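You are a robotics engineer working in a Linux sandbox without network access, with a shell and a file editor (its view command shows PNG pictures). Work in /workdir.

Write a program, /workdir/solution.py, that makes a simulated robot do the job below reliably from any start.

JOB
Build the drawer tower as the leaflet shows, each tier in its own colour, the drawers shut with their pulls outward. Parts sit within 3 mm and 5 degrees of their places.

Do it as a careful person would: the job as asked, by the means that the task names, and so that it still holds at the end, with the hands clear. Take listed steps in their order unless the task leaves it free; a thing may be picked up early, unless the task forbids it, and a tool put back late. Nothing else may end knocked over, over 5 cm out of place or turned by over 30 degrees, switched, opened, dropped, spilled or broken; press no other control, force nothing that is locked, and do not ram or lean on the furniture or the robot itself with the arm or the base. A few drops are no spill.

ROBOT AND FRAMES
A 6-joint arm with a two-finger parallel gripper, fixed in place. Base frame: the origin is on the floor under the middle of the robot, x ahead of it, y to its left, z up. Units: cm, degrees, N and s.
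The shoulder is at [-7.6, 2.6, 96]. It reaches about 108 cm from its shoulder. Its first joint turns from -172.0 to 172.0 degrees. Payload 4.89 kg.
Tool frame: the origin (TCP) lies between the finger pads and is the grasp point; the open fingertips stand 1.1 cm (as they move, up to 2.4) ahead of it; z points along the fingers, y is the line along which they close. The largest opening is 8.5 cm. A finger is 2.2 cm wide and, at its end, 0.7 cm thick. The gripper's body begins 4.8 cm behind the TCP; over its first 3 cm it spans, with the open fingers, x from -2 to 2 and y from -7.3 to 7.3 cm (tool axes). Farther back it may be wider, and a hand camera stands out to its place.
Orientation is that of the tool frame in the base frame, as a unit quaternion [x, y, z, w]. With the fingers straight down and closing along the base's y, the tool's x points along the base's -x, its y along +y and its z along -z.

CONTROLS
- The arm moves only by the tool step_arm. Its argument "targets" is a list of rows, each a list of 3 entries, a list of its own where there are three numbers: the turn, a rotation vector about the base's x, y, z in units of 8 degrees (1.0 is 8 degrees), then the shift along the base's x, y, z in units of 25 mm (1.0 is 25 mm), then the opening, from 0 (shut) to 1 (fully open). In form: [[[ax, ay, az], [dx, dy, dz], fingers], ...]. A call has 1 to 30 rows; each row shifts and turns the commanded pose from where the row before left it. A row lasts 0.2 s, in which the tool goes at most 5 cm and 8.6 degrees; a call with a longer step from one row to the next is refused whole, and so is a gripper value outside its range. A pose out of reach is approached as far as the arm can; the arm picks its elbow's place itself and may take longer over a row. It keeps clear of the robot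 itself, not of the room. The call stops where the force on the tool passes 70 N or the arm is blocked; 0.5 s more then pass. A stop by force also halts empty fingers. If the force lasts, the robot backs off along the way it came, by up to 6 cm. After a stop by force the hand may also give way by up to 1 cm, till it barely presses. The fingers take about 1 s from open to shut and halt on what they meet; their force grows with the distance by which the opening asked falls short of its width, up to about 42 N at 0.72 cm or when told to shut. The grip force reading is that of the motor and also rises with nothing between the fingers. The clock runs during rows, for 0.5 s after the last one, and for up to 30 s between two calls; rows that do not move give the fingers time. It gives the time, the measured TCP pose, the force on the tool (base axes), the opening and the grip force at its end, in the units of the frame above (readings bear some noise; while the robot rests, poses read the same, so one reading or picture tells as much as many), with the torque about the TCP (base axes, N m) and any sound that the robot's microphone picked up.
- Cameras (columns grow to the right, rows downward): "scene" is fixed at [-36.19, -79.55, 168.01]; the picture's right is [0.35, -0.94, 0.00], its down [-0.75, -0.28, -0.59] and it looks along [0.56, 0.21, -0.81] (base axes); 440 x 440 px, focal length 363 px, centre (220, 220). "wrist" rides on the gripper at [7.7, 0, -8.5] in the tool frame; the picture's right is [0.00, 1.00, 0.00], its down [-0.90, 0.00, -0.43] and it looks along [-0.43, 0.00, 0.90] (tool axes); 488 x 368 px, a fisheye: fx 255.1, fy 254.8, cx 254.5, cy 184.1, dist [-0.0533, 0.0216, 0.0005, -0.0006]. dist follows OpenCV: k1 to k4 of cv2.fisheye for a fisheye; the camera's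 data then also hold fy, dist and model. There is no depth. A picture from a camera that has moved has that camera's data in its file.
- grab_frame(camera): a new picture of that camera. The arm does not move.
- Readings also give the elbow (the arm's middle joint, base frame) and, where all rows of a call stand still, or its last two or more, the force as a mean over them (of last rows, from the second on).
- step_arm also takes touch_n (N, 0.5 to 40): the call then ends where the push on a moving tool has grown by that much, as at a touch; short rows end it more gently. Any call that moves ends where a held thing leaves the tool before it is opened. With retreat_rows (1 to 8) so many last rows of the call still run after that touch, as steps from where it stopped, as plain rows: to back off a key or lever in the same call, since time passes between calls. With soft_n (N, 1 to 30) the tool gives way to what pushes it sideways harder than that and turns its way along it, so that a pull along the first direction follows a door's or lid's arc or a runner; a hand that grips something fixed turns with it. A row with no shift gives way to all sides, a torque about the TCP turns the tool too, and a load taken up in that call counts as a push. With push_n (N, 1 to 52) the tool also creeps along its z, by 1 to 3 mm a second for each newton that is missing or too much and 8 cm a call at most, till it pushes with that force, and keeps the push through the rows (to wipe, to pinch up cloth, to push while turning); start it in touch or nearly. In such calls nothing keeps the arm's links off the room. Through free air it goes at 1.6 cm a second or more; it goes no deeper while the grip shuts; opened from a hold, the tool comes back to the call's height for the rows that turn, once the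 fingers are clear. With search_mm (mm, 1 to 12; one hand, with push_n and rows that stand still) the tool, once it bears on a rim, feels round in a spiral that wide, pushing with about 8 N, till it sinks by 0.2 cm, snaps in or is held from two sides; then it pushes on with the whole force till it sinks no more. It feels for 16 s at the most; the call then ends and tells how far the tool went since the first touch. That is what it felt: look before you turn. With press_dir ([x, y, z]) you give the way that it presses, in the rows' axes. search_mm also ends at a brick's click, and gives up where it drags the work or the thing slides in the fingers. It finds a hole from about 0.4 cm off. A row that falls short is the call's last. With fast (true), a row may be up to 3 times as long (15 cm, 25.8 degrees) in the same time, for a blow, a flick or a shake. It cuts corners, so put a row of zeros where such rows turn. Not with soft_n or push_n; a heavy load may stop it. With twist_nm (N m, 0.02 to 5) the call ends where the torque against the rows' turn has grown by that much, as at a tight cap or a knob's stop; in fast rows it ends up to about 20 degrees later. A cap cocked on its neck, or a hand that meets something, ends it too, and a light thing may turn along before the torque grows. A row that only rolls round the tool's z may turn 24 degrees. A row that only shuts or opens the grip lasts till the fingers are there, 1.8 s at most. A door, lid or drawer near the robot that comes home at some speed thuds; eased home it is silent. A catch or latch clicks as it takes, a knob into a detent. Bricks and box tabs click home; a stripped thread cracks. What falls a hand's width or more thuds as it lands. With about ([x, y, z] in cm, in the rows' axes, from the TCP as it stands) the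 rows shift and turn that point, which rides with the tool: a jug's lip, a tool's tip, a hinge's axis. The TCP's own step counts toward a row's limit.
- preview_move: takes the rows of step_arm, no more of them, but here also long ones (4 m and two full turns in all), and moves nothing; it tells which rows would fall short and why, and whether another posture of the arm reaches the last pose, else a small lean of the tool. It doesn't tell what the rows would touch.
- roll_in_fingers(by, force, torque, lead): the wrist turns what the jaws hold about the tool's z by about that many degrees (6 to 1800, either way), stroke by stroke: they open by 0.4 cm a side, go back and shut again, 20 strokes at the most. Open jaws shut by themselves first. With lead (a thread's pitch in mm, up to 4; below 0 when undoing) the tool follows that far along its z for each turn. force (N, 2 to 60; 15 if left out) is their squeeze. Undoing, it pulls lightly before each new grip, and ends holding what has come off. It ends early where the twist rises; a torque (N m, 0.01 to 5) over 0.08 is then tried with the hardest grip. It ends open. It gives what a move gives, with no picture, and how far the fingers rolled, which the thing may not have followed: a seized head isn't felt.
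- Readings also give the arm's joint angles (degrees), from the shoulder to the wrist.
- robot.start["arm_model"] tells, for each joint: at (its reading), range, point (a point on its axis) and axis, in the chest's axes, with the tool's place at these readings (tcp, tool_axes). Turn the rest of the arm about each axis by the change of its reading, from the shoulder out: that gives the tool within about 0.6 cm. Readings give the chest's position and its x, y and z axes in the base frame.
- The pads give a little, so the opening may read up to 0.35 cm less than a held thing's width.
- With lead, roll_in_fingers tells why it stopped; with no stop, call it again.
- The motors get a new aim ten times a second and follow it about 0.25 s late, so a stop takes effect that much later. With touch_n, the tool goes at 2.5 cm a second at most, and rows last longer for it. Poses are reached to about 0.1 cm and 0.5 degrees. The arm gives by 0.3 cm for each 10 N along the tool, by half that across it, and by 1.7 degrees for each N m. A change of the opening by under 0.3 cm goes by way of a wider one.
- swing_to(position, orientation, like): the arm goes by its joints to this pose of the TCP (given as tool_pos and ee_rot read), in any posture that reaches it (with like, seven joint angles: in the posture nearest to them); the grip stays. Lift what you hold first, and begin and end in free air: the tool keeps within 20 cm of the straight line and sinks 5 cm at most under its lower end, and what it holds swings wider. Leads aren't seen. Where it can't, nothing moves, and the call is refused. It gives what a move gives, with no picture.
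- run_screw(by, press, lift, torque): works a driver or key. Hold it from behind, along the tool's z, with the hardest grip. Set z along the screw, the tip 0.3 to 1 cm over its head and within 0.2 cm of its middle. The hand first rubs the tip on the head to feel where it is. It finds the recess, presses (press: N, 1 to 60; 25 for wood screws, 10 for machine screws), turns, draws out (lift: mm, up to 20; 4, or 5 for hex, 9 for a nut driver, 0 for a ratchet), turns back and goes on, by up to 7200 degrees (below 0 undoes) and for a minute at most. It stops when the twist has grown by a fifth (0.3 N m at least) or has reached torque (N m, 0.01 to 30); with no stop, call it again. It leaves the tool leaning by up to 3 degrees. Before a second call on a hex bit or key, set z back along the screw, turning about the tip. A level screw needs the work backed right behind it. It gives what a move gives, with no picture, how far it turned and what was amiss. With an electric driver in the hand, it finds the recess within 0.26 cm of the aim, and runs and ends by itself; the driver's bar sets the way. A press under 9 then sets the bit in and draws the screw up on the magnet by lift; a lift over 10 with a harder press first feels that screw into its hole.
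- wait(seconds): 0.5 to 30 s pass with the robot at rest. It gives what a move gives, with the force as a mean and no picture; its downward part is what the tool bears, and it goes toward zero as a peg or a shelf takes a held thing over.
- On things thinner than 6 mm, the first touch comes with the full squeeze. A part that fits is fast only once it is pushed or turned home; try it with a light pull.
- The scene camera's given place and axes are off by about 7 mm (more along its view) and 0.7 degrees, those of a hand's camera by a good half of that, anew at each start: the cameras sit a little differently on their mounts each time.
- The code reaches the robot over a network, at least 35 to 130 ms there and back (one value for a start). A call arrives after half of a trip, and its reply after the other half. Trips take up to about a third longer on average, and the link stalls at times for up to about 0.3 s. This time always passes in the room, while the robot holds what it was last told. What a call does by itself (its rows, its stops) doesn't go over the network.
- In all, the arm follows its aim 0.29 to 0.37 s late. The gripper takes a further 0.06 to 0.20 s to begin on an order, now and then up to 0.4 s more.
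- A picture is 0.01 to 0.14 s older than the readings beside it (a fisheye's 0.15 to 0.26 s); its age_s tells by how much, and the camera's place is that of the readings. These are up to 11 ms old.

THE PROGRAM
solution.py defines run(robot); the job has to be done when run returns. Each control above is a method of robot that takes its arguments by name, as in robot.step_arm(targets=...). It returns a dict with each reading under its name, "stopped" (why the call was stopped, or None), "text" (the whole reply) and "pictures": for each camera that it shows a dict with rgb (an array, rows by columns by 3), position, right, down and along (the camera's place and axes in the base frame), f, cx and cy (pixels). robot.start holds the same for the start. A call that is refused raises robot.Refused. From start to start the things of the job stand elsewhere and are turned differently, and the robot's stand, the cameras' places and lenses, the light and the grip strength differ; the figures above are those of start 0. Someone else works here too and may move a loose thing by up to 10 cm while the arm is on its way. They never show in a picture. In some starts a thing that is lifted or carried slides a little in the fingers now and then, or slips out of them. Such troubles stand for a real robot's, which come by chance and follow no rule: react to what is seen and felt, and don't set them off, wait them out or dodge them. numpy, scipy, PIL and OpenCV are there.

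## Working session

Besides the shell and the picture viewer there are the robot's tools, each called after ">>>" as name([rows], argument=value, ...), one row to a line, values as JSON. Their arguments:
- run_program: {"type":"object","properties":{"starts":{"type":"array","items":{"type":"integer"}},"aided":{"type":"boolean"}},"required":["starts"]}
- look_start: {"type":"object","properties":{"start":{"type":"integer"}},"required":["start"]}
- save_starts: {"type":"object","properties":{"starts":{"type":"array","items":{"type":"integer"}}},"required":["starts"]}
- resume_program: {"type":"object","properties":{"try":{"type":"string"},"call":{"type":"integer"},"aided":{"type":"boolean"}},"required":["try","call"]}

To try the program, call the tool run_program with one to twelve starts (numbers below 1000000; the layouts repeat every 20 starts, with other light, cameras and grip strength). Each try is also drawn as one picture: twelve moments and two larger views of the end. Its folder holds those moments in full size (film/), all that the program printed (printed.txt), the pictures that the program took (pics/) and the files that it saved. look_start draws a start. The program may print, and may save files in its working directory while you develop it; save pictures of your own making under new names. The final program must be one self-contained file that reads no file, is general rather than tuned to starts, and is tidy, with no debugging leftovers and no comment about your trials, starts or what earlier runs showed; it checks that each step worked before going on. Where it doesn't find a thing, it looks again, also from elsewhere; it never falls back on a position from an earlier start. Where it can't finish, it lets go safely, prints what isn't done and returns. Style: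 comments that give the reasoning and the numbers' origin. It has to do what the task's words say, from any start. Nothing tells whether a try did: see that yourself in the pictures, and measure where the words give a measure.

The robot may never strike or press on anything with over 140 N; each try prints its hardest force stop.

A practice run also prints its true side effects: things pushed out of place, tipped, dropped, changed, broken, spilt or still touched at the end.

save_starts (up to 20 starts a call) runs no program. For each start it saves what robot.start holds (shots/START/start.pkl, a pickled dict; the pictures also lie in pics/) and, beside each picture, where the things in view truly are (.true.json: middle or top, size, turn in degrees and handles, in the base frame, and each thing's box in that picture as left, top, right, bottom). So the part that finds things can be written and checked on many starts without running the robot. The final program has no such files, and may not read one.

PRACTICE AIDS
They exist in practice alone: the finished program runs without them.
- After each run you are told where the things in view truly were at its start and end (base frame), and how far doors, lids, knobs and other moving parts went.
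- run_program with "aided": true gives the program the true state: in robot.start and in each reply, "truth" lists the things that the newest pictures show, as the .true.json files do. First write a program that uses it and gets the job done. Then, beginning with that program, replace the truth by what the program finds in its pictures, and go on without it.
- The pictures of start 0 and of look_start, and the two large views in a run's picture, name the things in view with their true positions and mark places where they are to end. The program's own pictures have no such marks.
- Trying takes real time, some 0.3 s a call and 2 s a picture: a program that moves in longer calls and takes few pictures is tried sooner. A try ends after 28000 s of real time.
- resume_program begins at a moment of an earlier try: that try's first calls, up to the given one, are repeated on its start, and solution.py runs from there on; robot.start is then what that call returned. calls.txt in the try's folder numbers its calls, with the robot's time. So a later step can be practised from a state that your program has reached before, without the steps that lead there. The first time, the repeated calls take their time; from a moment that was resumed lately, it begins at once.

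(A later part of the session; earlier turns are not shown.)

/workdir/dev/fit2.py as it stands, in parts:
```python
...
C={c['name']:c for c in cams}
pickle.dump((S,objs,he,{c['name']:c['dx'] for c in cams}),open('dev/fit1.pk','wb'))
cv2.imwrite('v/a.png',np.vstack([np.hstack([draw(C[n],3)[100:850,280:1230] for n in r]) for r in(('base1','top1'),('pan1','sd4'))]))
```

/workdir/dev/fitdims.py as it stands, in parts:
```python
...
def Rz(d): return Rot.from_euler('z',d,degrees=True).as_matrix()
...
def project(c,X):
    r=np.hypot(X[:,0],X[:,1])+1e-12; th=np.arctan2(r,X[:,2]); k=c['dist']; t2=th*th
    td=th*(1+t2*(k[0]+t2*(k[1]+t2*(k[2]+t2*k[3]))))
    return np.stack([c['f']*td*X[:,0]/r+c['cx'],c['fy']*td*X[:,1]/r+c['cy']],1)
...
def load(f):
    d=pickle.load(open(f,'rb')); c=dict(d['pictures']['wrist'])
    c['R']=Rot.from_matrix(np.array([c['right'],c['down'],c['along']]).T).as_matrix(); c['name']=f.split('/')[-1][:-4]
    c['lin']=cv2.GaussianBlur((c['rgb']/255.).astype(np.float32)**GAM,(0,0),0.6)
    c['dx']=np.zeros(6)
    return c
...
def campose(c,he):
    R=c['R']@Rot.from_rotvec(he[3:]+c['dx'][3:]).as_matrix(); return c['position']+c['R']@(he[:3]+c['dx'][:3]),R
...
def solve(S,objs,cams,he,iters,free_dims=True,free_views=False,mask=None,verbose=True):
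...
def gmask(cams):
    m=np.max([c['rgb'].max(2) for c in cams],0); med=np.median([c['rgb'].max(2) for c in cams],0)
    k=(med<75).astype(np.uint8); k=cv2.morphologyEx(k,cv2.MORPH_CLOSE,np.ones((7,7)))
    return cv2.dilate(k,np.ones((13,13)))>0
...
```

>>> run_program(starts=[19])

```text
start 19: the program ran to its end; ended at 165 s after 124 calls; force stops 0; side effects: none; picture: runs/005_start19/film.png
truly, at the start (base frame, cm): tower base middle [42.3, -57.1, 77.8], turned -41.0 degrees; side panel middle [22.3, -87.7, 78.6], turned 139.0 degrees; side panel middle [19.6, -85.4, 78.6], turned 139.0 degrees; wide drawer middle [56.5, -42.6, 77.6], turned -45.0 degrees; divider middle [6.2, -73.6, 77.3], turned 139.0 degrees; divider middle [3.9, -71.7, 77.3], turned 139.0 degrees; deck middle [53.7, -21.1, 78.2], turned -45.0 degrees; side panel middle [16.8, -83.0, 78.6], turned 139.0 degrees; side panel middle [14.1, -80.6, 78.6], turned 139.0 degrees; small drawer middle [29.2, -77.0, 77.6], turned 139.0 degrees; small drawer middle [22.7, -71.3, 77.6], turned 139.0 degrees; deck middle [65.8, -33.3, 78.2], turned -45.0 degrees; side panel middle [11.4, -78.3, 78.6], turned 139.0 degrees; side panel middle [8.7, -75.9, 78.6], turned 139.0 degrees; small drawer middle [16.2, -65.6, 77.6], turned 139.0 degrees; small drawer middle [9.8, -60.0, 77.6], turned 139.0 degrees
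truly, at the end (base frame, cm): tower base middle [42.3, -57.1, 77.8], turned -41.0 degrees; side panel middle [22.3, -87.7, 78.6], turned 139.0 degrees; side panel middle [19.6, -85.4, 78.6], turned 139.0 degrees; wide drawer middle [56.5, -42.6, 77.6], turned -45.0 degrees; divider middle [6.2, -73.6, 77.3], turned 139.0 degrees; divider middle [3.9, -71.7, 77.3], turned 139.0 degrees; deck middle [53.7, -21.1, 78.2], turned -45.0 degrees; side panel middle [16.8, -83.0, 78.6], turned 139.0 degrees; side panel middle [14.1, -80.6, 78.6], turned 139.0 degrees; small drawer middle [29.2, -77.0, 77.6], turned 139.0 degrees; small drawer middle [22.7, -71.3, 77.6], turned 139.0 degrees; deck middle [65.8, -33.3, 78.2], turned -45.0 degrees; side panel middle [11.4, -78.3, 78.6], turned 139.0 degrees; side panel middle [8.7, -75.9, 78.6], turned 139.0 degrees; small drawer middle [16.2, -65.6, 77.6], turned 139.0 degrees; small drawer middle [9.8, -60.0, 77.6], turned 139.0 degrees
```

```bash
cd /workdir; python3 - <<'E'
import pickle,numpy as np,glob
np.set_printoptions(precision=2,suppress=True,linewidth=150)
L=pickle.load(open(sorted(glob.glob('runs/*/log.pk'))[-1],'rb'))
p0=L[0][3]
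for i,(tag,t,c,p,j,q) in enumerate(L):
    if i<60: print(tag,((c-p0)*10).round(1),((p-p0)*10).round(1),end=' | ' if i%2==0 else '\n')
    else: print(tag[:4],((p-c)*10).round(1) if tag[:4]!='corr' else (-np.array(tag[6:-1].split(),float)*10).round(1),end=' ' if (i-60)%8<7 else '\n')
E
```

```text
go [-1.1  1.6  2.1] [0. 0. 0.] | wait [-1.1  1.6  2.1] [ 0.  -0.1  0.1]
wait [-1.1  1.6  2.1] [ 0.  -0.1  0.1] | wait [-1.1  1.6  2.1] [ 0.  -0.1  0.1]
step0 [-0.8  1.6  2.1] [ 0.  -0.1  0.1] | step0 [-0.5  1.6  2.1] [0.8 0.4 1. ]
step0 [-0.2  1.6  2.1] [0.  1.3 1.1] | step0 [0.1 1.6 2.1] [0.8 0.5 1.1]
step0 [0.4 1.6 2.1] [0.8 0.5 2.2] | step0 [0.7 1.6 2.1] [1.3 1.2 2.2]
step0 [1.  1.6 2.1] [1.3 1.2 2.2] | step0 [1.3 1.6 2.1] [2.1 1.9 2.2]
step0 [1.6 1.6 2.1] [2.1 1.9 2.2] | step0 [1.9 1.6 2.1] [2.1 1.9 2.2]
step0 [2.2 1.6 2.1] [2.1 1.9 2.2] | step0 [2.5 1.6 2.1] [2.1 1.9 2.2]
step0 [2.8 1.6 2.1] [3.5 2.1 2.3] | step0 [3.1 1.6 2.1] [3.5 2.1 2.3]
step0 [2.8 1.6 2.1] [3.5 2.1 2.3] | step0 [2.5 1.6 2.1] [3.5 2.1 2.3]
step0 [2.2 1.6 2.1] [2.1 2.  2. ] | step0 [1.9 1.6 2.1] [2.1 2.  2. ]
step0 [1.6 1.6 2.1] [2.1 2.  2. ] | step0 [1.3 1.6 2.1] [2.1 2.  2. ]
step0 [1.  1.6 2.1] [2.1 2.  2. ] | step0 [0.7 1.6 2.1] [2.1 2.  2. ]
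step0 [0.4 1.6 2.1] [1.5 1.2 2. ] | step0 [0.1 1.6 2.1] [1.5 1.2 2. ]
step0 [-0.2  1.6  2.1] [0.6 2.  1.9] | step0 [-0.5  1.6  2.1] [-0.1  1.3  2. ]
step0 [-0.8  1.6  2.1] [-0.1  2.6  2.1] | step0 [-1.1  1.6  2.1] [-0.1  2.6  2. ]
step2 [-1.1  1.6  2.4] [-0.8  1.8  2.1] | step2 [-1.1  1.6  2.7] [-0.8  1.9  2.1]
step2 [-1.1  1.6  3. ] [-0.8  1.9  3.1] | step2 [-1.1  1.6  3.3] [-0.8  1.9  3.1]
step2 [-1.1  1.6  3.6] [-0.8  1.9  3.1] | step2 [-1.1  1.6  3.9] [-1.3  1.2  3.8]
step2 [-1.1  1.6  4.2] [-1.3  1.2  3.8] | step2 [-1.1  1.6  4.5] [-1.6  1.1  5. ]
step2 [-1.1  1.6  4.8] [-0.8  2.1  5.1] | step2 [-1.1  1.6  5.1] [-0.8  2.1  5.1]
step2 [-1.1  1.6  5.4] [-0.8  2.1  5.1] | step2 [-1.1  1.6  5.7] [-0.8  2.1  5.1]
step2 [-1.1  1.6  6. ] [-0.9  1.9  6. ] | step2 [-1.1  1.6  6.3] [-0.9  1.9  6. ]
step2 [-1.1  1.6  6. ] [-0.9  1.9  6. ] | step2 [-1.1  1.6  5.7] [-0.9  1.9  6. ]
step2 [-1.1  1.6  5.4] [-0.2  1.3  5.1] | step2 [-1.1  1.6  5.1] [-0.2  1.2  5.2]
step2 [-1.1  1.6  4.8] [-0.1  1.4  3.8] | step2 [-1.1  1.6  4.5] [-0.1  1.3  3.9]
step2 [-1.1  1.6  4.2] [-0.9  2.   4. ] | step2 [-1.1  1.6  3.9] [-0.9  2.1  4. ]
step2 [-1.1  1.6  3.6] [0.  1.3 3.9] | step2 [-1.1  1.6  3.3] [0.  1.3 4. ]
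step2 [-1.1  1.6  3. ] [-1.   2.1  2.9] | step2 [-1.1  1.6  2.7] [-0.1  1.4  2.9]
step2 [-1.1  1.6  2.4] [-0.1  1.3  3. ] | step2 [-1.1  1.6  2.1] [-0.1  1.4  2. ]
jump [ 0.7 -0.3 -0.9] corr [ 0.7 -0.3 -0.9] corr [-0.2  0.5  0.3] corr [-0.6 -0.5  0. ] corr [0.1 0.3 0.2] down [ 1.2  0.5 -0.3] down [ 0.3 -0.1  0.4] down [-0.3  0.8  0.4]
jump [ 1.2  0.6 -0.6] corr [ 1.2  0.6 -0.6] corr [-0.3  0.5  0.3] corr [ 0.5 -0.1  0.1] corr [-0.2 -0.8  0.5] down [ 0.3  0.2 -0.8] down [ 0.1  0.3 -0.9] down [ 0.8  0.4 -1. ]
jump [ 2.   0.7 -1.2] corr [ 2.   0.7 -1.2] corr [-0.4  0.  -0.1] corr [-1.  -0.8  1.1] corr [-0.3 -0.1 -0.1] down [-0.3 -0.2 -0.3] down [-0.2 -0.2 -1.6] down [0.5 0.5 0.1]
jump [ 2.  -0.5 -1.2] corr [ 2.  -0.5 -1.2] corr [-0.8 -0.5 -0.2] corr [-1.1  1.1  0. ] corr [-0.1  0.1 -0.2] down [-0.9 -0.3 -0.7] down [-0.6  0.3 -0.9] down [ 0.4  1.4 -0.2]
jump [ 0.1 -0.4 -3. ] corr [ 0.1 -0.4 -3. ] corr [0.5 0.6 0.3] corr [0.  0.  1.2] corr [-0.1 -0.1 -0.1] down [ 0.5  0.3 -0.8] down [-0.2  0.7 -1.9] down [-0.2  0.6 -2. ]
jump [ 0.1  1.5 -1.3] corr [ 0.1  1.5 -1.3] corr [-0.7 -0.7 -0.1] corr [ 1.1 -0.8 -0.2] corr [-0.7  1.  -0.4] down [ 0.4  1.4 -1.4] down [-0.8  0.5 -1.7] down [ 0.1 -0.2 -2. ]
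jump [ 1.2  0.7 -1.9] corr [ 1.2  0.7 -1.9] corr [0.6 0.1 0.1] corr [-0.7  0.2  0.1] corr [-0.7  0.2  0.1] down [ 0.5 -0.7 -1.7] down [-0.5  0.1 -1.8] down [ 0.4  0.8 -1.3]
jump [-0.1  1.7 -1.3] corr [-0.1  1.7 -1.3] corr [ 0.8 -0.5 -0.4] corr [-0.   0.3  0.7] corr [ 0.9 -0.4 -0.5] down [ 0.7  0.5 -1.5] down [ 0.1 -0.2 -1.6] down [ 0.2 -0.1 -2. ]
```

```bash
cd /workdir
cat > dev/rect.py <<'E'
from fitdims import *
S,objs,he,dxs=pickle.load(open('dev/fit1.pk','rb'))
def rect(name,oi,o,u,v,W,H,s=60):
    c=load(f'runs/004_start19/{name}.pkl'); c['dx']=dxs[name]; k,p,Ro=objs[oi]
    a,b=np.meshgrid(np.arange(W*s)/s,np.arange(H*s)/s)
    P=np.array(o)+a.reshape(-1,1)*np.array(u)+b.reshape(-1,1)*np.array(v)
    oc,R=campose(c,he); uv=project(c,(P@Ro.T+p-oc)@R).astype(np.float32).reshape(*a.shape,2)
    im=cv2.remap(c['rgb'][...,::-1].copy(),uv[...,0],uv[...,1],cv2.INTER_CUBIC)
    im=cv2.normalize(im,None,0,255,cv2.NORM_MINMAX)
    for i in range(int(W*2)+1): cv2.line(im,(i*s//2,0),(i*s//2,10 if i%2==0 else 5),(0,255,0))
    for i in range(int(H*2)+1): cv2.line(im,(0,i*s//2),(10 if i%2==0 else 5,i*s//2),(0,255,0))
    cv2.putText(im,name,(15,30),0,.6,(0,255,255),1)
    return im
r1=[rect('wd2',3,(-4,5.08,4.5),(1,0,0),(0,0,-1),8,4.5),rect('wd4',3,(-4,-3.79,4.5),(1,0,0),(0,0,-1),8,4.5),rect('wd2',3,(-4,4.6,4.5),(1,0,0),(0,0,-1),8,4.5)]
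r2=[rect('wd0',3,(-4,6,3.7),(1,0,0),(0,-1,0),8,4.5),rect('wd0',3,(-4,-.5,3.7),(1,0,0),(0,-1,0),8,4.5),rect('wd1',3,(-2.2,6,4.5),(0,-1,0),(0,0,-1),8,4.5)]
r3=[rect('pan1',5,(.05,-5.5,7),(0,1,0),(0,0,-1),4,2.25,120),rect('pan2',6,(-2,-3,7),(1,0,0),(0,0,-1),4,2.25,120),rect('pan4',6,(-2,4.2,7),(1,0,0),(0,0,-1),4,2.25,120)]
cv2.imwrite('v/a.png',np.vstack([np.hstack(r) for r in(r1,r2,r3)]))
E
python3 dev/rect.py
```

```text
(no output)
```

View /workdir/v/a.png

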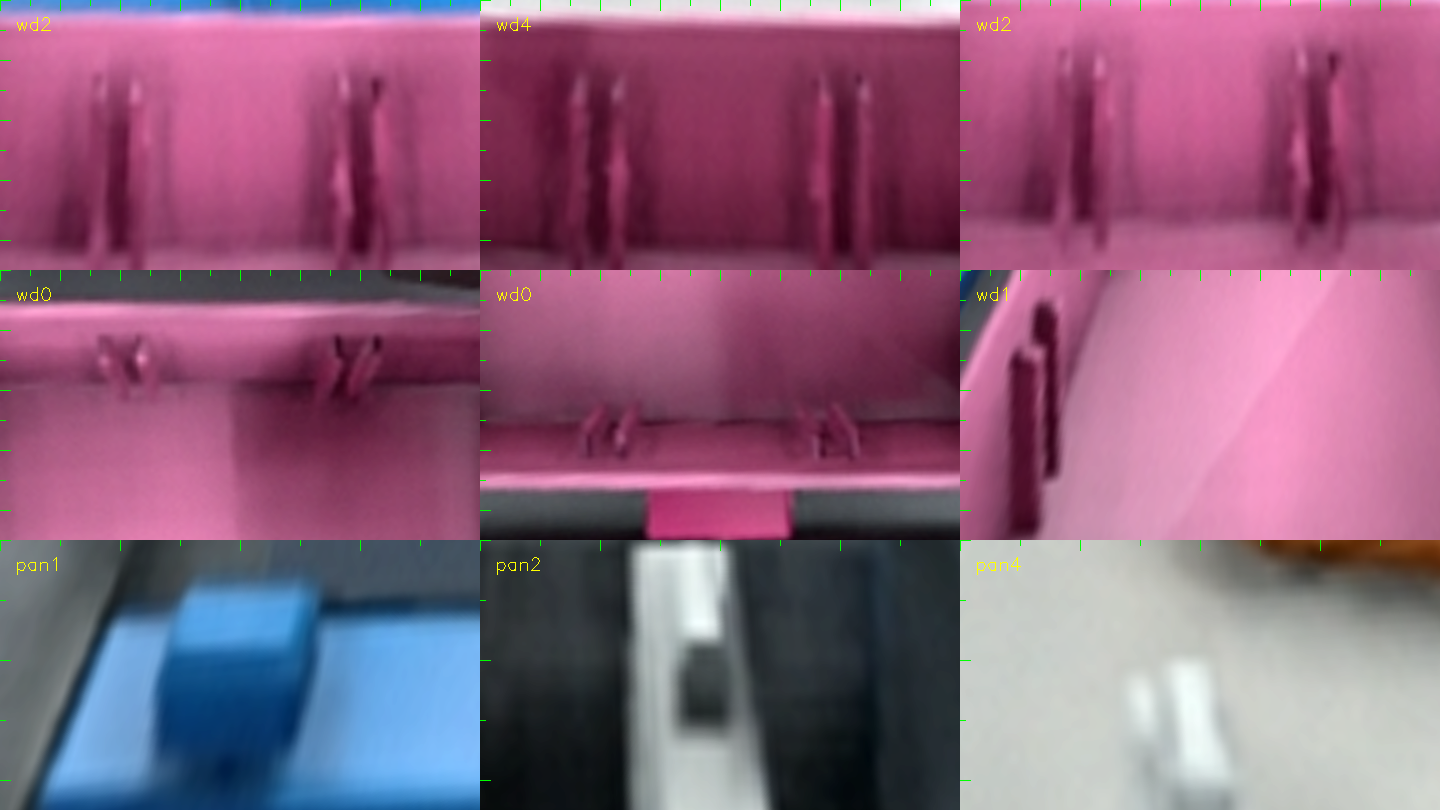

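```bash
cd /workdir
mkdir -p src; cat > src/10_geometry.py <<'E'
import itertools

import cv2
import numpy as np
from scipy.spatial import cKDTree
from scipy.spatial.transform import Rotation


class Trouble(Exception):
    """A step did not work out; the text says what was seen or felt."""


# ---------------------------------------------------------------------------
# Poses are 4 x 4 matrices, lengths are in cm and angles in degrees.
# ---------------------------------------------------------------------------

def shift(x=0.0, y=0.0, z=0.0):
    T = np.eye(4)
    T[:3, 3] = x, y, z
    return T


def turn(x=0.0, y=0.0, z=0.0):
    """The pose that turns by this rotation vector."""
    T = np.eye(4)
    T[:3, :3] = cv2.Rodrigues(np.radians([x, y, z]))[0]
    return T


def inverse(T):
    out = np.eye(4)
    out[:3, :3] = T[:3, :3].T
    out[:3, 3] = -T[:3, 3] @ T[:3, :3]
    return out


def carry(T, points):
    return np.asarray(points) @ T[:3, :3].T + T[:3, 3]


def twist(six):
    return shift(*six[:3]) @ turn(*six[3:])


def untwist(T):
    return np.r_[T[:3, 3], Rotation.from_matrix(T[:3, :3]).as_rotvec(degrees=True)]


def between(A, B):
    """Shift and turn, both in the base's axes, that lead from pose A to pose B."""
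    return np.r_[B[:3, 3] - A[:3, 3], untwist(B @ inverse(A))[3:]]


def blend(A, B, share):
    step = between(A, B) * share
    return shift(*(A[:3, 3] + step[:3])) @ turn(*step[3:]) @ shift(*-A[:3, 3]) @ A


def yaw_of(T):
    return np.degrees(np.arctan2(T[1, 0], T[0, 0]))


def tilt_of(T):
    return np.degrees(np.arccos(np.clip(T[2, 2], -1, 1)))


def wrap(angle):
    return (angle + 180) % 360 - 180


def length(v):
    return float(np.linalg.norm(v))


def pointing(heading, lean=0.0):
    """Tool pointing down, its camera looking toward `heading`; the fingers lean that way too."""
    return turn(z=heading) @ turn(y=180 - lean)


def ray_blocked(eye, points, boxes):
    """For each point: does one of the boxes (n x 2 x 3: low, high corner) hide it from the eye?"""
    rays = points - eye
    rays[np.abs(rays) < 1e-9] = 1e-9
    near, far = np.zeros((len(points), len(boxes))), np.ones((len(points), len(boxes)))
    for a in range(3):
        t0, t1 = ((boxes[:, side, a] - eye[a]) / rays[:, a, None] for side in (0, 1))
        near, far = np.maximum(near, np.minimum(t0, t1)), np.minimum(far, np.maximum(t0, t1))
    return (near < far).any(1)


def box_distance(points, boxes):
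    """Distance of each point from the nearest box, negative inside it."""
    over = np.abs(points[:, None] - boxes.mean(1)) - (boxes[:, 1] - boxes[:, 0]) / 2
    return (np.linalg.norm(np.maximum(over, 0), axis=2) + np.minimum(over.max(2), 0)).min(1)


def balls_in(boxes, largest):
    """Balls (x, y, z, radius) that line the boxes, for collision checks."""
    out = []
    for low, high in boxes:
        radius = min(largest, (high - low).min() / 2)
        counts = np.ceil((high - low - 2 * radius) / (1.5 * largest) - 1e-6).astype(int) + 1
        index = np.indices(counts).reshape(3, -1).T
        index = index[((index == 0) | (index == counts - 1)).any(1)]
        centres = low + radius + index / np.maximum(counts - 1, 1) * (high - low - 2 * radius)
        out.append(np.c_[centres, np.full(len(centres), radius)])
    return np.vstack(out)


def mirrored(boxes, axis):
    """The boxes (x0, x1, y0, y1, z0, z1) and their mirror images along an axis."""
    out = []
    for box in boxes:
        image = list(box)
        image[2 * axis:2 * axis + 2] = -box[2 * axis + 1], -box[2 * axis]
        out += [tuple(box), tuple(image)]
    return out


E
cat > src/20_shapes.py <<'E'
# ---------------------------------------------------------------------------
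# The kit. Sizes were measured by fitting these models to close pictures from
# many sides. Each part's x runs across the tower, y to its back and z up.
# ---------------------------------------------------------------------------

class Shape:
    """A solid made of boxes, less `cut`, plus `extra`, with points along its edges."""

    SPACING = 0.3

    def __init__(self, solid, cut=(), extra=()):
        spans = np.array([*solid, *cut, *extra], float).reshape(-1, 3, 2)
        self.grid = [np.unique(spans[:, a].round(3)) for a in range(3)]
        cells = np.stack(np.meshgrid(*[(g[1:] + g[:-1]) / 2 for g in self.grid], indexing="ij"), -1)
        self.filled = np.zeros(cells.shape[:3], bool)
        for i, span in enumerate(spans):
            inside = ((cells > span[:, 0]) & (cells < span[:, 1])).all(-1)
            self.filled[inside] = not len(solid) <= i < len(solid) + len(cut)
        self.boxes = self._merge_cells()
        self.low, self.high = self.boxes[:, 0].min(0), self.boxes[:, 1].max(0)
        self.middle, self.radius = (self.low + self.high) / 2, length(self.high - self.low) / 2
        self.corners = np.array(list(itertools.product(*zip(self.low, self.high))))
        self.balls = balls_in([(self.low, self.high)], 0.7)
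        self._trace_edges()
        self._spot_faces()

    def _merge_cells(self):
        left, boxes = self.filled.copy(), []
        while left.any():
            low = np.argwhere(left)[0]
            high = low + 1
            for a in range(3):
                step = np.eye(3, dtype=int)[a]
                while high[a] < left.shape[a] and self.filled[tuple(map(slice, low, high + step))].all():
                    high = high + step
            left[tuple(map(slice, low, high))] = False
            boxes.append([[self.grid[a][end[a]] for a in range(3)] for end in (low, high)])
        return np.array(boxes)

    def _trace_edges(self):
        """A grid line is an outer edge where one of its four cells is filled, an inner one with three."""
        rows, padded = [], np.pad(self.filled, 1)
        for a in range(3):
            b, c = (a + 1) % 3, (a + 2) % 3
            cells = padded.transpose(a, b, c)[1:-1]
            for j, k in itertools.product(range(len(self.grid[b])), range(len(self.grid[c]))):
                first = 0
                for four, run in itertools.groupby(map(tuple, cells[:, j:j + 2, k:k + 2].reshape(-1, 4))):
                    last = first + len(list(run))
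                    begin, end = self.grid[a][first] + 0.1, self.grid[a][last] - 0.1   # corners are blurred
                    first = last
                    if sum(four) not in (1, 3) or end - begin < 0.15:
                        continue
                    outer = sum(four) == 1
                    odd = four.index(outer)
                    point, outward = np.zeros(3), np.zeros(3)
                    point[[b, c]] = self.grid[b][j], self.grid[c][k]
                    outward[[b, c]] = (np.array([odd // 2, odd % 2]) * 2 - 1) * (-1 if outer else 1)
                    count = max(1, int((end - begin) / self.SPACING))
                    for i in range(count):
                        point[a] = begin + (i + 0.5) / count * (end - begin)
                        rows.append([*point, *np.eye(3)[a], *outward, outer, a * 10000 + j * 100 + k])
        rows = np.array(rows)
        self.points, self.along, self.outward = rows[:, :3], rows[:, 3:6], rows[:, 6:9]
        self.outer, self.line = rows[:, 9] > 0, rows[:, 10]

    def _spot_faces(self):
        """Points just off the surface, to read the part's colour at."""
        spots = []
        for low, high in self.boxes:
            counts = np.maximum(1, ((high - low) / 1.2).astype(int))
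            for a, side in itertools.product(range(3), (0, 1)):
                axes = [low[i] + (np.arange(counts[i]) + 0.5) / counts[i] * (high - low)[i] for i in range(3)]
                axes[a] = [high[a] + 0.02 if side else low[a] - 0.02]
                spots += itertools.product(*axes)
        spots = np.array(spots)
        self.spots = spots[box_distance(spots, self.boxes) > 0.01]


TABLE = 75.0        # height of the table's top
TRAY = 0.5          # the floor of the kit's trays lies this much higher
PLATE = 0.7         # thickness of base, decks and top
FEET = 0.2          # under the base
WALL = 4.6          # clear height of a tier
TIER = PLATE + WALL
SIDE_X = 6.56       # middle of the side panels' slots
GROOVE_X = 2.0      # middle of the wide drawer's grooves


def slots(*middles):
    return mirrored(mirrored([(6.26, 6.86, y - 0.655, y + 0.655, -1, 1) for y in middles], 0), 1)


def drawer(half, extra=()):
    """Origin under the middle of the box; the pull points to -y."""
    return Shape([(-half, half, -4.65, 4.65, 0, 4.13), (-1.27, 1.27, -5.97, -4.65, 2.28, 2.67)],
                 [(0.22 - half, half - 0.22, -4.43, 4.43, 0.26, 5)], extra)


FLOOR = (-7.15, 7.15, -5, 5, 0, PLATE)
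BACK = (-6.02, 6.02, 4.63, 5, PLATE, TIER - 0.02)
RIBS = mirrored(mirrored([(x - 0.1, x + 0.1, 4.0, 4.43, 0.26, 3.35)
                          for x in (GROOVE_X - 0.32, GROOVE_X + 0.32)], 0), 1)
SHAPES = {
    "base": Shape([FLOOR, BACK], slots(1.4)),
    "deck": Shape([FLOOR, BACK, (-0.1, 0.1, -4.3, 4.63, PLATE, 1.0)], slots(1.4, 3.6)),
    "top": Shape([FLOOR, (-5.82, 5.82, -4.61, 4.61, PLATE, 2.32)],
                 slots(3.6) + [(-5.5, 0.69, -4.3, 4.3, PLATE, 3), (1.03, 5.5, -4.3, -0.46, PLATE, 3),
                               (1.03, 5.5, -0.12, 4.3, PLATE, 3)]),
    # A side's origin lies under its body, between the lower tabs.
    "side": Shape([(-0.435, 0.435, -4.96, 4.96, 0, WALL - 0.02)]
                  + mirrored([(-0.18, 0.18, 2.98, 4.22, WALL - 0.02, WALL + 0.68),
                              (-0.18, 0.18, 0.78, 2.02, -0.68, 0)], 1)),
    "divider": Shape([(-0.125, 0.125, -4.3, 4.3, 0, 3.68)]),
    "wide drawer": drawer(5.95, RIBS),
    "small drawer": drawer(2.865),
    "cup": Shape([(-2.03, 2.03, -2.03, 2.03, 0, 6.1)], [(-1.83, 1.83, -1.83, 1.83, 0.25, 7)]),
}

# What the kit holds, in the order in which it is looked for: large and plain to see first.
KIT = [("base", "pink", 1), ("deck", "blue", 1), ("deck", "white", 1), ("top", "blue", 1),
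       ("wide drawer", "pink", 1), ("small drawer", "blue", 2), ("small drawer", "white", 2),
       ("cup", "pink", 1), ("side", "pink", 2), ("side", "blue", 2), ("side", "white", 2),
       ("divider", "yellow", 2)]

# Turns about z that leave a part looking and fitting the same.
ALIKE = {"side": (0, 180), "divider": (0, 180), "cup": (0, 90, 180, 270)}


class Part:
    def __init__(self, kind, colour, pose):
        self.kind, self.colour, self.shape, self.pose = kind, colour, SHAPES[kind], pose

    def __str__(self):
        return f"{self.colour} {self.kind}"

    @property
    def middle(self):
        return carry(self.pose, self.shape.middle)

    def at(self, pose):
        return Part(self.kind, self.colour, pose)


E
cat > src/30_robot_model.py <<'E'
# ---------------------------------------------------------------------------
# The robot's own shape and joints.
# ---------------------------------------------------------------------------

WIDEST = 8.5


def tip_ahead(gap):
    """How far the fingertips stand ahead of the TCP: they swing on 5.68 cm links (1.1 open, 2.4 shut)."""
    return np.sqrt(5.68 ** 2 - (gap / 2 - 0.55) ** 2) - 3.21


def finger_boxes(gap):
    """Pads, fingers and their links in the tool frame."""
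    half, tip = gap / 2, tip_ahead(gap)
    boxes = [(-1.1, 1.1, half, half + 0.75, tip - 3.75, tip),
             (-0.8, 0.8, half + 0.7, half + 1.25, tip - 3.75, tip - 1.5)]
    swing = np.radians(46 * (1 - gap / WIDEST) - 7)
    crank = 3.06 + 3.17 * np.cos(swing), -8.35 + 3.17 * np.sin(swing)
    inner, outer = (half + 0.77, tip - 4.45), (half + 2.57, tip - 5.1)
    for begin, end, width in (((1.32, -7.75), inner, 1.95), (inner, outer, 1.35), (outer, crank, 1.1)):
        boxes += [(-width, width, y - 0.55, y + 0.55, z - 0.55, z + 0.55) for y, z in np.linspace(begin, end, 6)]
    return as_corners(mirrored(boxes, 1))


def as_corners(boxes):
    return np.array(boxes, float).reshape(-1, 3, 2).transpose(0, 2, 1)


PALM = as_corners([(-2, 2, -4.2, 4.2, -9, -6.2), (-3.2, 3.2, -4.2, 4.2, -10, -7.8), (-3.9, 3.9, -4.2, 4.2, -19, -10)])
CAMERA_CASE = as_corners([(3.9, 10.8, -2.6, 2.6, -14, -7.0)])
HAND_BALLS = balls_in(np.vstack([PALM, CAMERA_CASE]), 1.2)


class Kinematics:
    """The arm with its elbow up and its wrist ahead, the posture that reaches farthest."""

    def __init__(self, start):
        model = start["arm_model"]
        point, axis = np.array(model["point"]), np.array(model["axis"])
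        self.hub = point[0] + start["chest position"]

        def across(a, b):
            return length(np.cross(point[b] - point[a], axis[a]))
        self.upper, self.fore, self.wrist = across(1, 3), across(3, 4), across(6, 5)
        self.offset = (point[5] - point[0]) @ axis[1]
        self.hand = (model["tcp"] - point[5]) @ axis[6]
        # Keep off the joints' ends, the stretched elbow and the wrist's straight positions.
        self.limits = np.delete(np.array(model["range"]), 2, 0) + [4, -4]
        self.limits[2, 0], self.limits[4] = 14, (25, 155)

    def polar(self, point):
        d = np.asarray(point)[:2] - self.hub[:2]
        return length(d), np.degrees(np.arctan2(d[1], d[0]))

    def spot(self, radius, bearing, height):
        return np.r_[self.hub[:2] + radius * turn(z=bearing)[:2, 0], height]

    def joints(self, T):
        """The six joint angles for a tool pose, or None out of reach."""
        z = T[:3, 2]
        centre = T[:3, 3] - self.hand * z - self.hub
        radius = length(centre[:2])
        if radius < 28:     # the hand would come near the robot's own column
            return None
        q1 = np.arctan2(centre[1], centre[0]) - np.arcsin(self.offset / radius)
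        ahead, side = np.array([np.cos(q1), np.sin(q1), 0]), np.array([-np.sin(q1), np.cos(q1), 0])
        link = np.cross(z, side)
        link /= max(length(link), 1e-9)
        end = centre - self.wrist * link
        r, h = end @ ahead, end[2]
        bend = (r * r + h * h - self.upper ** 2 - self.fore ** 2) / (2 * self.upper * self.fore)
        if abs(bend) > 1:
            return None
        q3 = np.arccos(bend)
        q2 = np.arctan2(r, h) - np.arctan2(self.fore * np.sin(q3), self.upper + self.fore * bend)
        q4 = q2 + q3 - np.arctan2(-link[2], link @ ahead)
        q5 = np.arccos(np.clip(z @ side, -1, 1))
        q6 = np.arctan2(link @ T[:3, 1], -link @ T[:3, 0])
        q = np.degrees([q1, q2, q3, q4, q5, q6])
        return q if (q >= self.limits[:, 0]).all() and (q <= self.limits[:, 1]).all() else None

    def frames(self, q):
        """Elbow, forearm's end, wrist's middle and tool, as poses."""
        elbow = shift(*self.hub) @ turn(z=q[0]) @ turn(y=q[1]) @ shift(z=self.upper) @ turn(y=q[2])
        end = elbow @ shift(z=self.fore) @ turn(y=-q[3])
        centre = end @ shift(self.wrist, self.offset) @ turn(x=90 - q[4]) @ turn(y=180)
        return elbow, end, centre, centre @ turn(z=q[5]) @ shift(z=self.hand)

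    def tool(self, q):
        return self.frames(q)[3]

    def link_balls(self, q):
        elbow, end, centre, _ = self.frames(q)
        path = [elbow[:3, 3], end[:3, 3], carry(end, [0, self.offset, 0]), centre[:3, 3]]
        points = np.vstack([np.linspace(a, b, n) for a, b, n in zip(path, path[1:], (10, 4, 3))])
        return np.c_[points, np.full(len(points), 6.0)]     # the joints' housings are 12 cm thick at most


E
cat > dev/t1.py <<'E'
import sys,pickle,glob
exec(''.join(open(f).read() for f in sorted(glob.glob('src/*.py'))))
np.set_printoptions(precision=3,suppress=True,linewidth=170)
def tp(r):
    T=shift(*r['tool_pos']); T[:3,:3]=Rotation.from_quat(r['ee_rot']).as_matrix(); return T
for s in (0,1,7):
    st=pickle.load(open(f'shots/{s}/start.pkl','rb')); K=Kinematics(st); print(K.hub,K.upper,K.fore,K.wrist,K.offset,K.hand)
    q=np.delete(st['joint angles'],2); print(q,K.joints(tp(st)),between(K.tool(q),tp(st)))
T=shift(44.16, -77.34, 101.85); T[:3,:3]=Rotation.from_quat([0.298, 0.906, -0.093, 0.285]).as_matrix()
print(K.joints(T),[-79.1, 39.0, 68.6, 134.7, 67.1, -37.0],between(K.tool(K.joints(T)),T))
M=[]
for f in glob.glob('runs/004_start19/*.pkl'):
    d=pickle.load(open(f,'rb')); c=d['pictures']['wrist']; C=shift(*c['position']); C[:3,:3]=Rotation.from_matrix(np.array([c['right'],c['down'],c['along']]).T).as_matrix()
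    M.append(untwist(inverse(shift(7.7,0,-8.5)@turn(y=-25.5)@turn(z=90))@inverse(tp(d))@C))
print(np.mean(M,0),np.std(M,0))
for s in range(0,20,3):
    d=pickle.load(open(f'shots/{s}/start.pkl','rb')); c=d['pictures']['wrist']; C=shift(*c['position']); C[:3,:3]=Rotation.from_matrix(np.array([c['right'],c['down'],c['along']]).T).as_matrix()
    print(untwist(inverse(shift(7.7,0,-8.5)@turn(y=-25.5)@turn(z=90))@inverse(tp(d))@C),c['cx'],c['cy'],c['dist'],c['rgb'].shape)
for k,s in SHAPES.items(): print(k,len(s.boxes),len(s.points),len(s.spots),len(s.balls))
print(len(HAND_BALLS),len(balls_in(finger_boxes(3),.55)))
E
python3 dev/t1.py
```

```text
[ 5.99 -0.01 96.  ] 42.50437690206528 39.19740606760942 9.99932202878495 13.399783000000001 24.199018000000002
[ 79.1 -90.5  80.6  -9.8  90.   79.2] [-138.591  -13.435  107.886   94.451   90.    -138.591] [ 0.031 -0.021  0.039 -0.098  0.019  0.1  ]
[ 6.02 -0.01 96.  ] 42.49704776145999 39.20422047957352 10.00245674895128 13.404361999999999 24.200993000000004
[-83.   -1.6 103.2 101.7  90.  -83. ] [-83.071  -1.627 103.281 101.653  90.    -83.071] [-0.064  0.046 -0.054  0.099  0.012  0.   ]
[ 6.03  0.01 95.99] 42.502680519284645 39.198654595153904 10.005563452399874 13.405648000000001 24.209999999999997
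[-44.9   5.4  93.   98.5  90.  -44.9] [-44.983   5.404  93.037  98.441  90.    -44.983] [-0.071 -0.038 -0.045  0.071  0.071 -0.   ]
[-79.104  38.988  68.65  134.734  67.114 -37.105] [-79.1, 39.0, 68.6, 134.7, 67.1, -37.0] [ 0.  0. -0.  0.  0. -0.]
[-0.005  0.021  0.058 -0.01   0.024 -0.033] [0.039 0.03  0.02  0.053 0.047 0.047]
[ 0.07  -0.025  0.077 -0.004  0.041 -0.048] 254.5 184.1 [-0.053  0.022  0.001 -0.001] (368, 488, 3)
[ 0.01  -0.12   0.042  0.019 -0.029  0.099] 254.5 184.1 [-0.053  0.022  0.001 -0.001] (368, 488, 3)
[ 0.03  -0.018  0.014  0.014 -0.022  0.088] 254.5 184.1 [-0.053  0.022  0.001 -0.001] (368, 488, 3)
[-0.06  -0.034  0.072 -0.05  -0.074  0.022] 254.5 184.1 [-0.053  0.022  0.001 -0.001] (368, 488, 3)
[-0.01   0.001  0.067  0.009 -0.001 -0.019] 254.5 184.1 [-0.053  0.022  0.001 -0.001] (368, 488, 3)
[-0.01   0.037  0.062  0.101 -0.047  0.046] 254.5 184.1 [-0.053  0.022  0.001 -0.001] (368, 488, 3)
[ 0.06  -0.017  0.058 -0.043 -0.093  0.024] 254.5 184.1 [-0.053  0.022  0.001 -0.001] (368, 488, 3)
base 7 536 370 412
deck 10 731 447 412
top 12 1140 479 280
side 5 272 88 60
divider 1 156 62 45
wide drawer 14 988 471 296
small drawer 6 512 257 176
cup 5 332 158 80
166 186
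```

```bash
cd /workdir; cat > dev/fit3.py <<'E'
import os; os.environ['OMP_NUM_THREADS']='1'; os.environ['OPENBLAS_NUM_THREADS']='1'
from fitdims import *
for mode in (0,1,2):
    cams=[load(f) for f in sorted(glob.glob('runs/004_start19/*.pkl'))]
    mask=gmask(cams)
    S,objs,he,_=pickle.load(open('dev/fit1.pk','rb'))
    for c in cams:
        d=pickle.load(open(f'runs/004_start19/{c["name"]}.pkl','rb')); R=Rot.from_quat(d['ee_rot']).as_matrix()
        if mode>0: c['position']=d['tool_pos']+R@[7.7,0,-8.44]
        if mode==1: c['R']=R@Rot.from_euler('y',-25.5,degrees=True).as_matrix()@Rz(90)
    solve(S,objs,cams,he,[3,2.5],False,False,mask,False)
    solve(S,objs,cams,he,[2.5],False,False,mask)
    solve(S,objs,cams,he,[2.5],False,True,mask,False)
    solve(S,objs,cams,he,[2.5],False,True,mask)
    d=np.array([c['dx'] for c in cams]); print(d[:,:3].std(0),np.degrees(d[:,3:].std(0)))
E
time python3 dev/fit3.py
```

```text
2.5 rms 0.359 n 22124 [ 0.299 -0.094  0.498] [-0.759 -0.037 -0.044]
2.5 rms 0.292 n 22749 [ 0.288 -0.069  0.493] [-0.666 -0.02  -0.088]
[0.036 0.039 0.04 ] [0.11  0.091 0.059]
2.5 rms 0.358 n 22146 [ 0.295 -0.074  0.485] [-0.738 -0.002 -0.088]
2.5 rms 0.292 n 22710 [ 0.288 -0.051  0.49 ] [-0.674  0.004 -0.115]
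[0.042 0.04  0.037] [0.104 0.101 0.06 ]
2.5 rms 0.367 n 22039 [ 0.302 -0.075  0.493] [-0.747 -0.031 -0.061]
2.5 rms 0.292 n 22706 [ 0.287 -0.052  0.491] [-0.667 -0.02  -0.085]
[0.043 0.039 0.04 ] [0.11  0.097 0.059]
real	1m14.192s
user	1m12.726s
sys	0m0.911s
```

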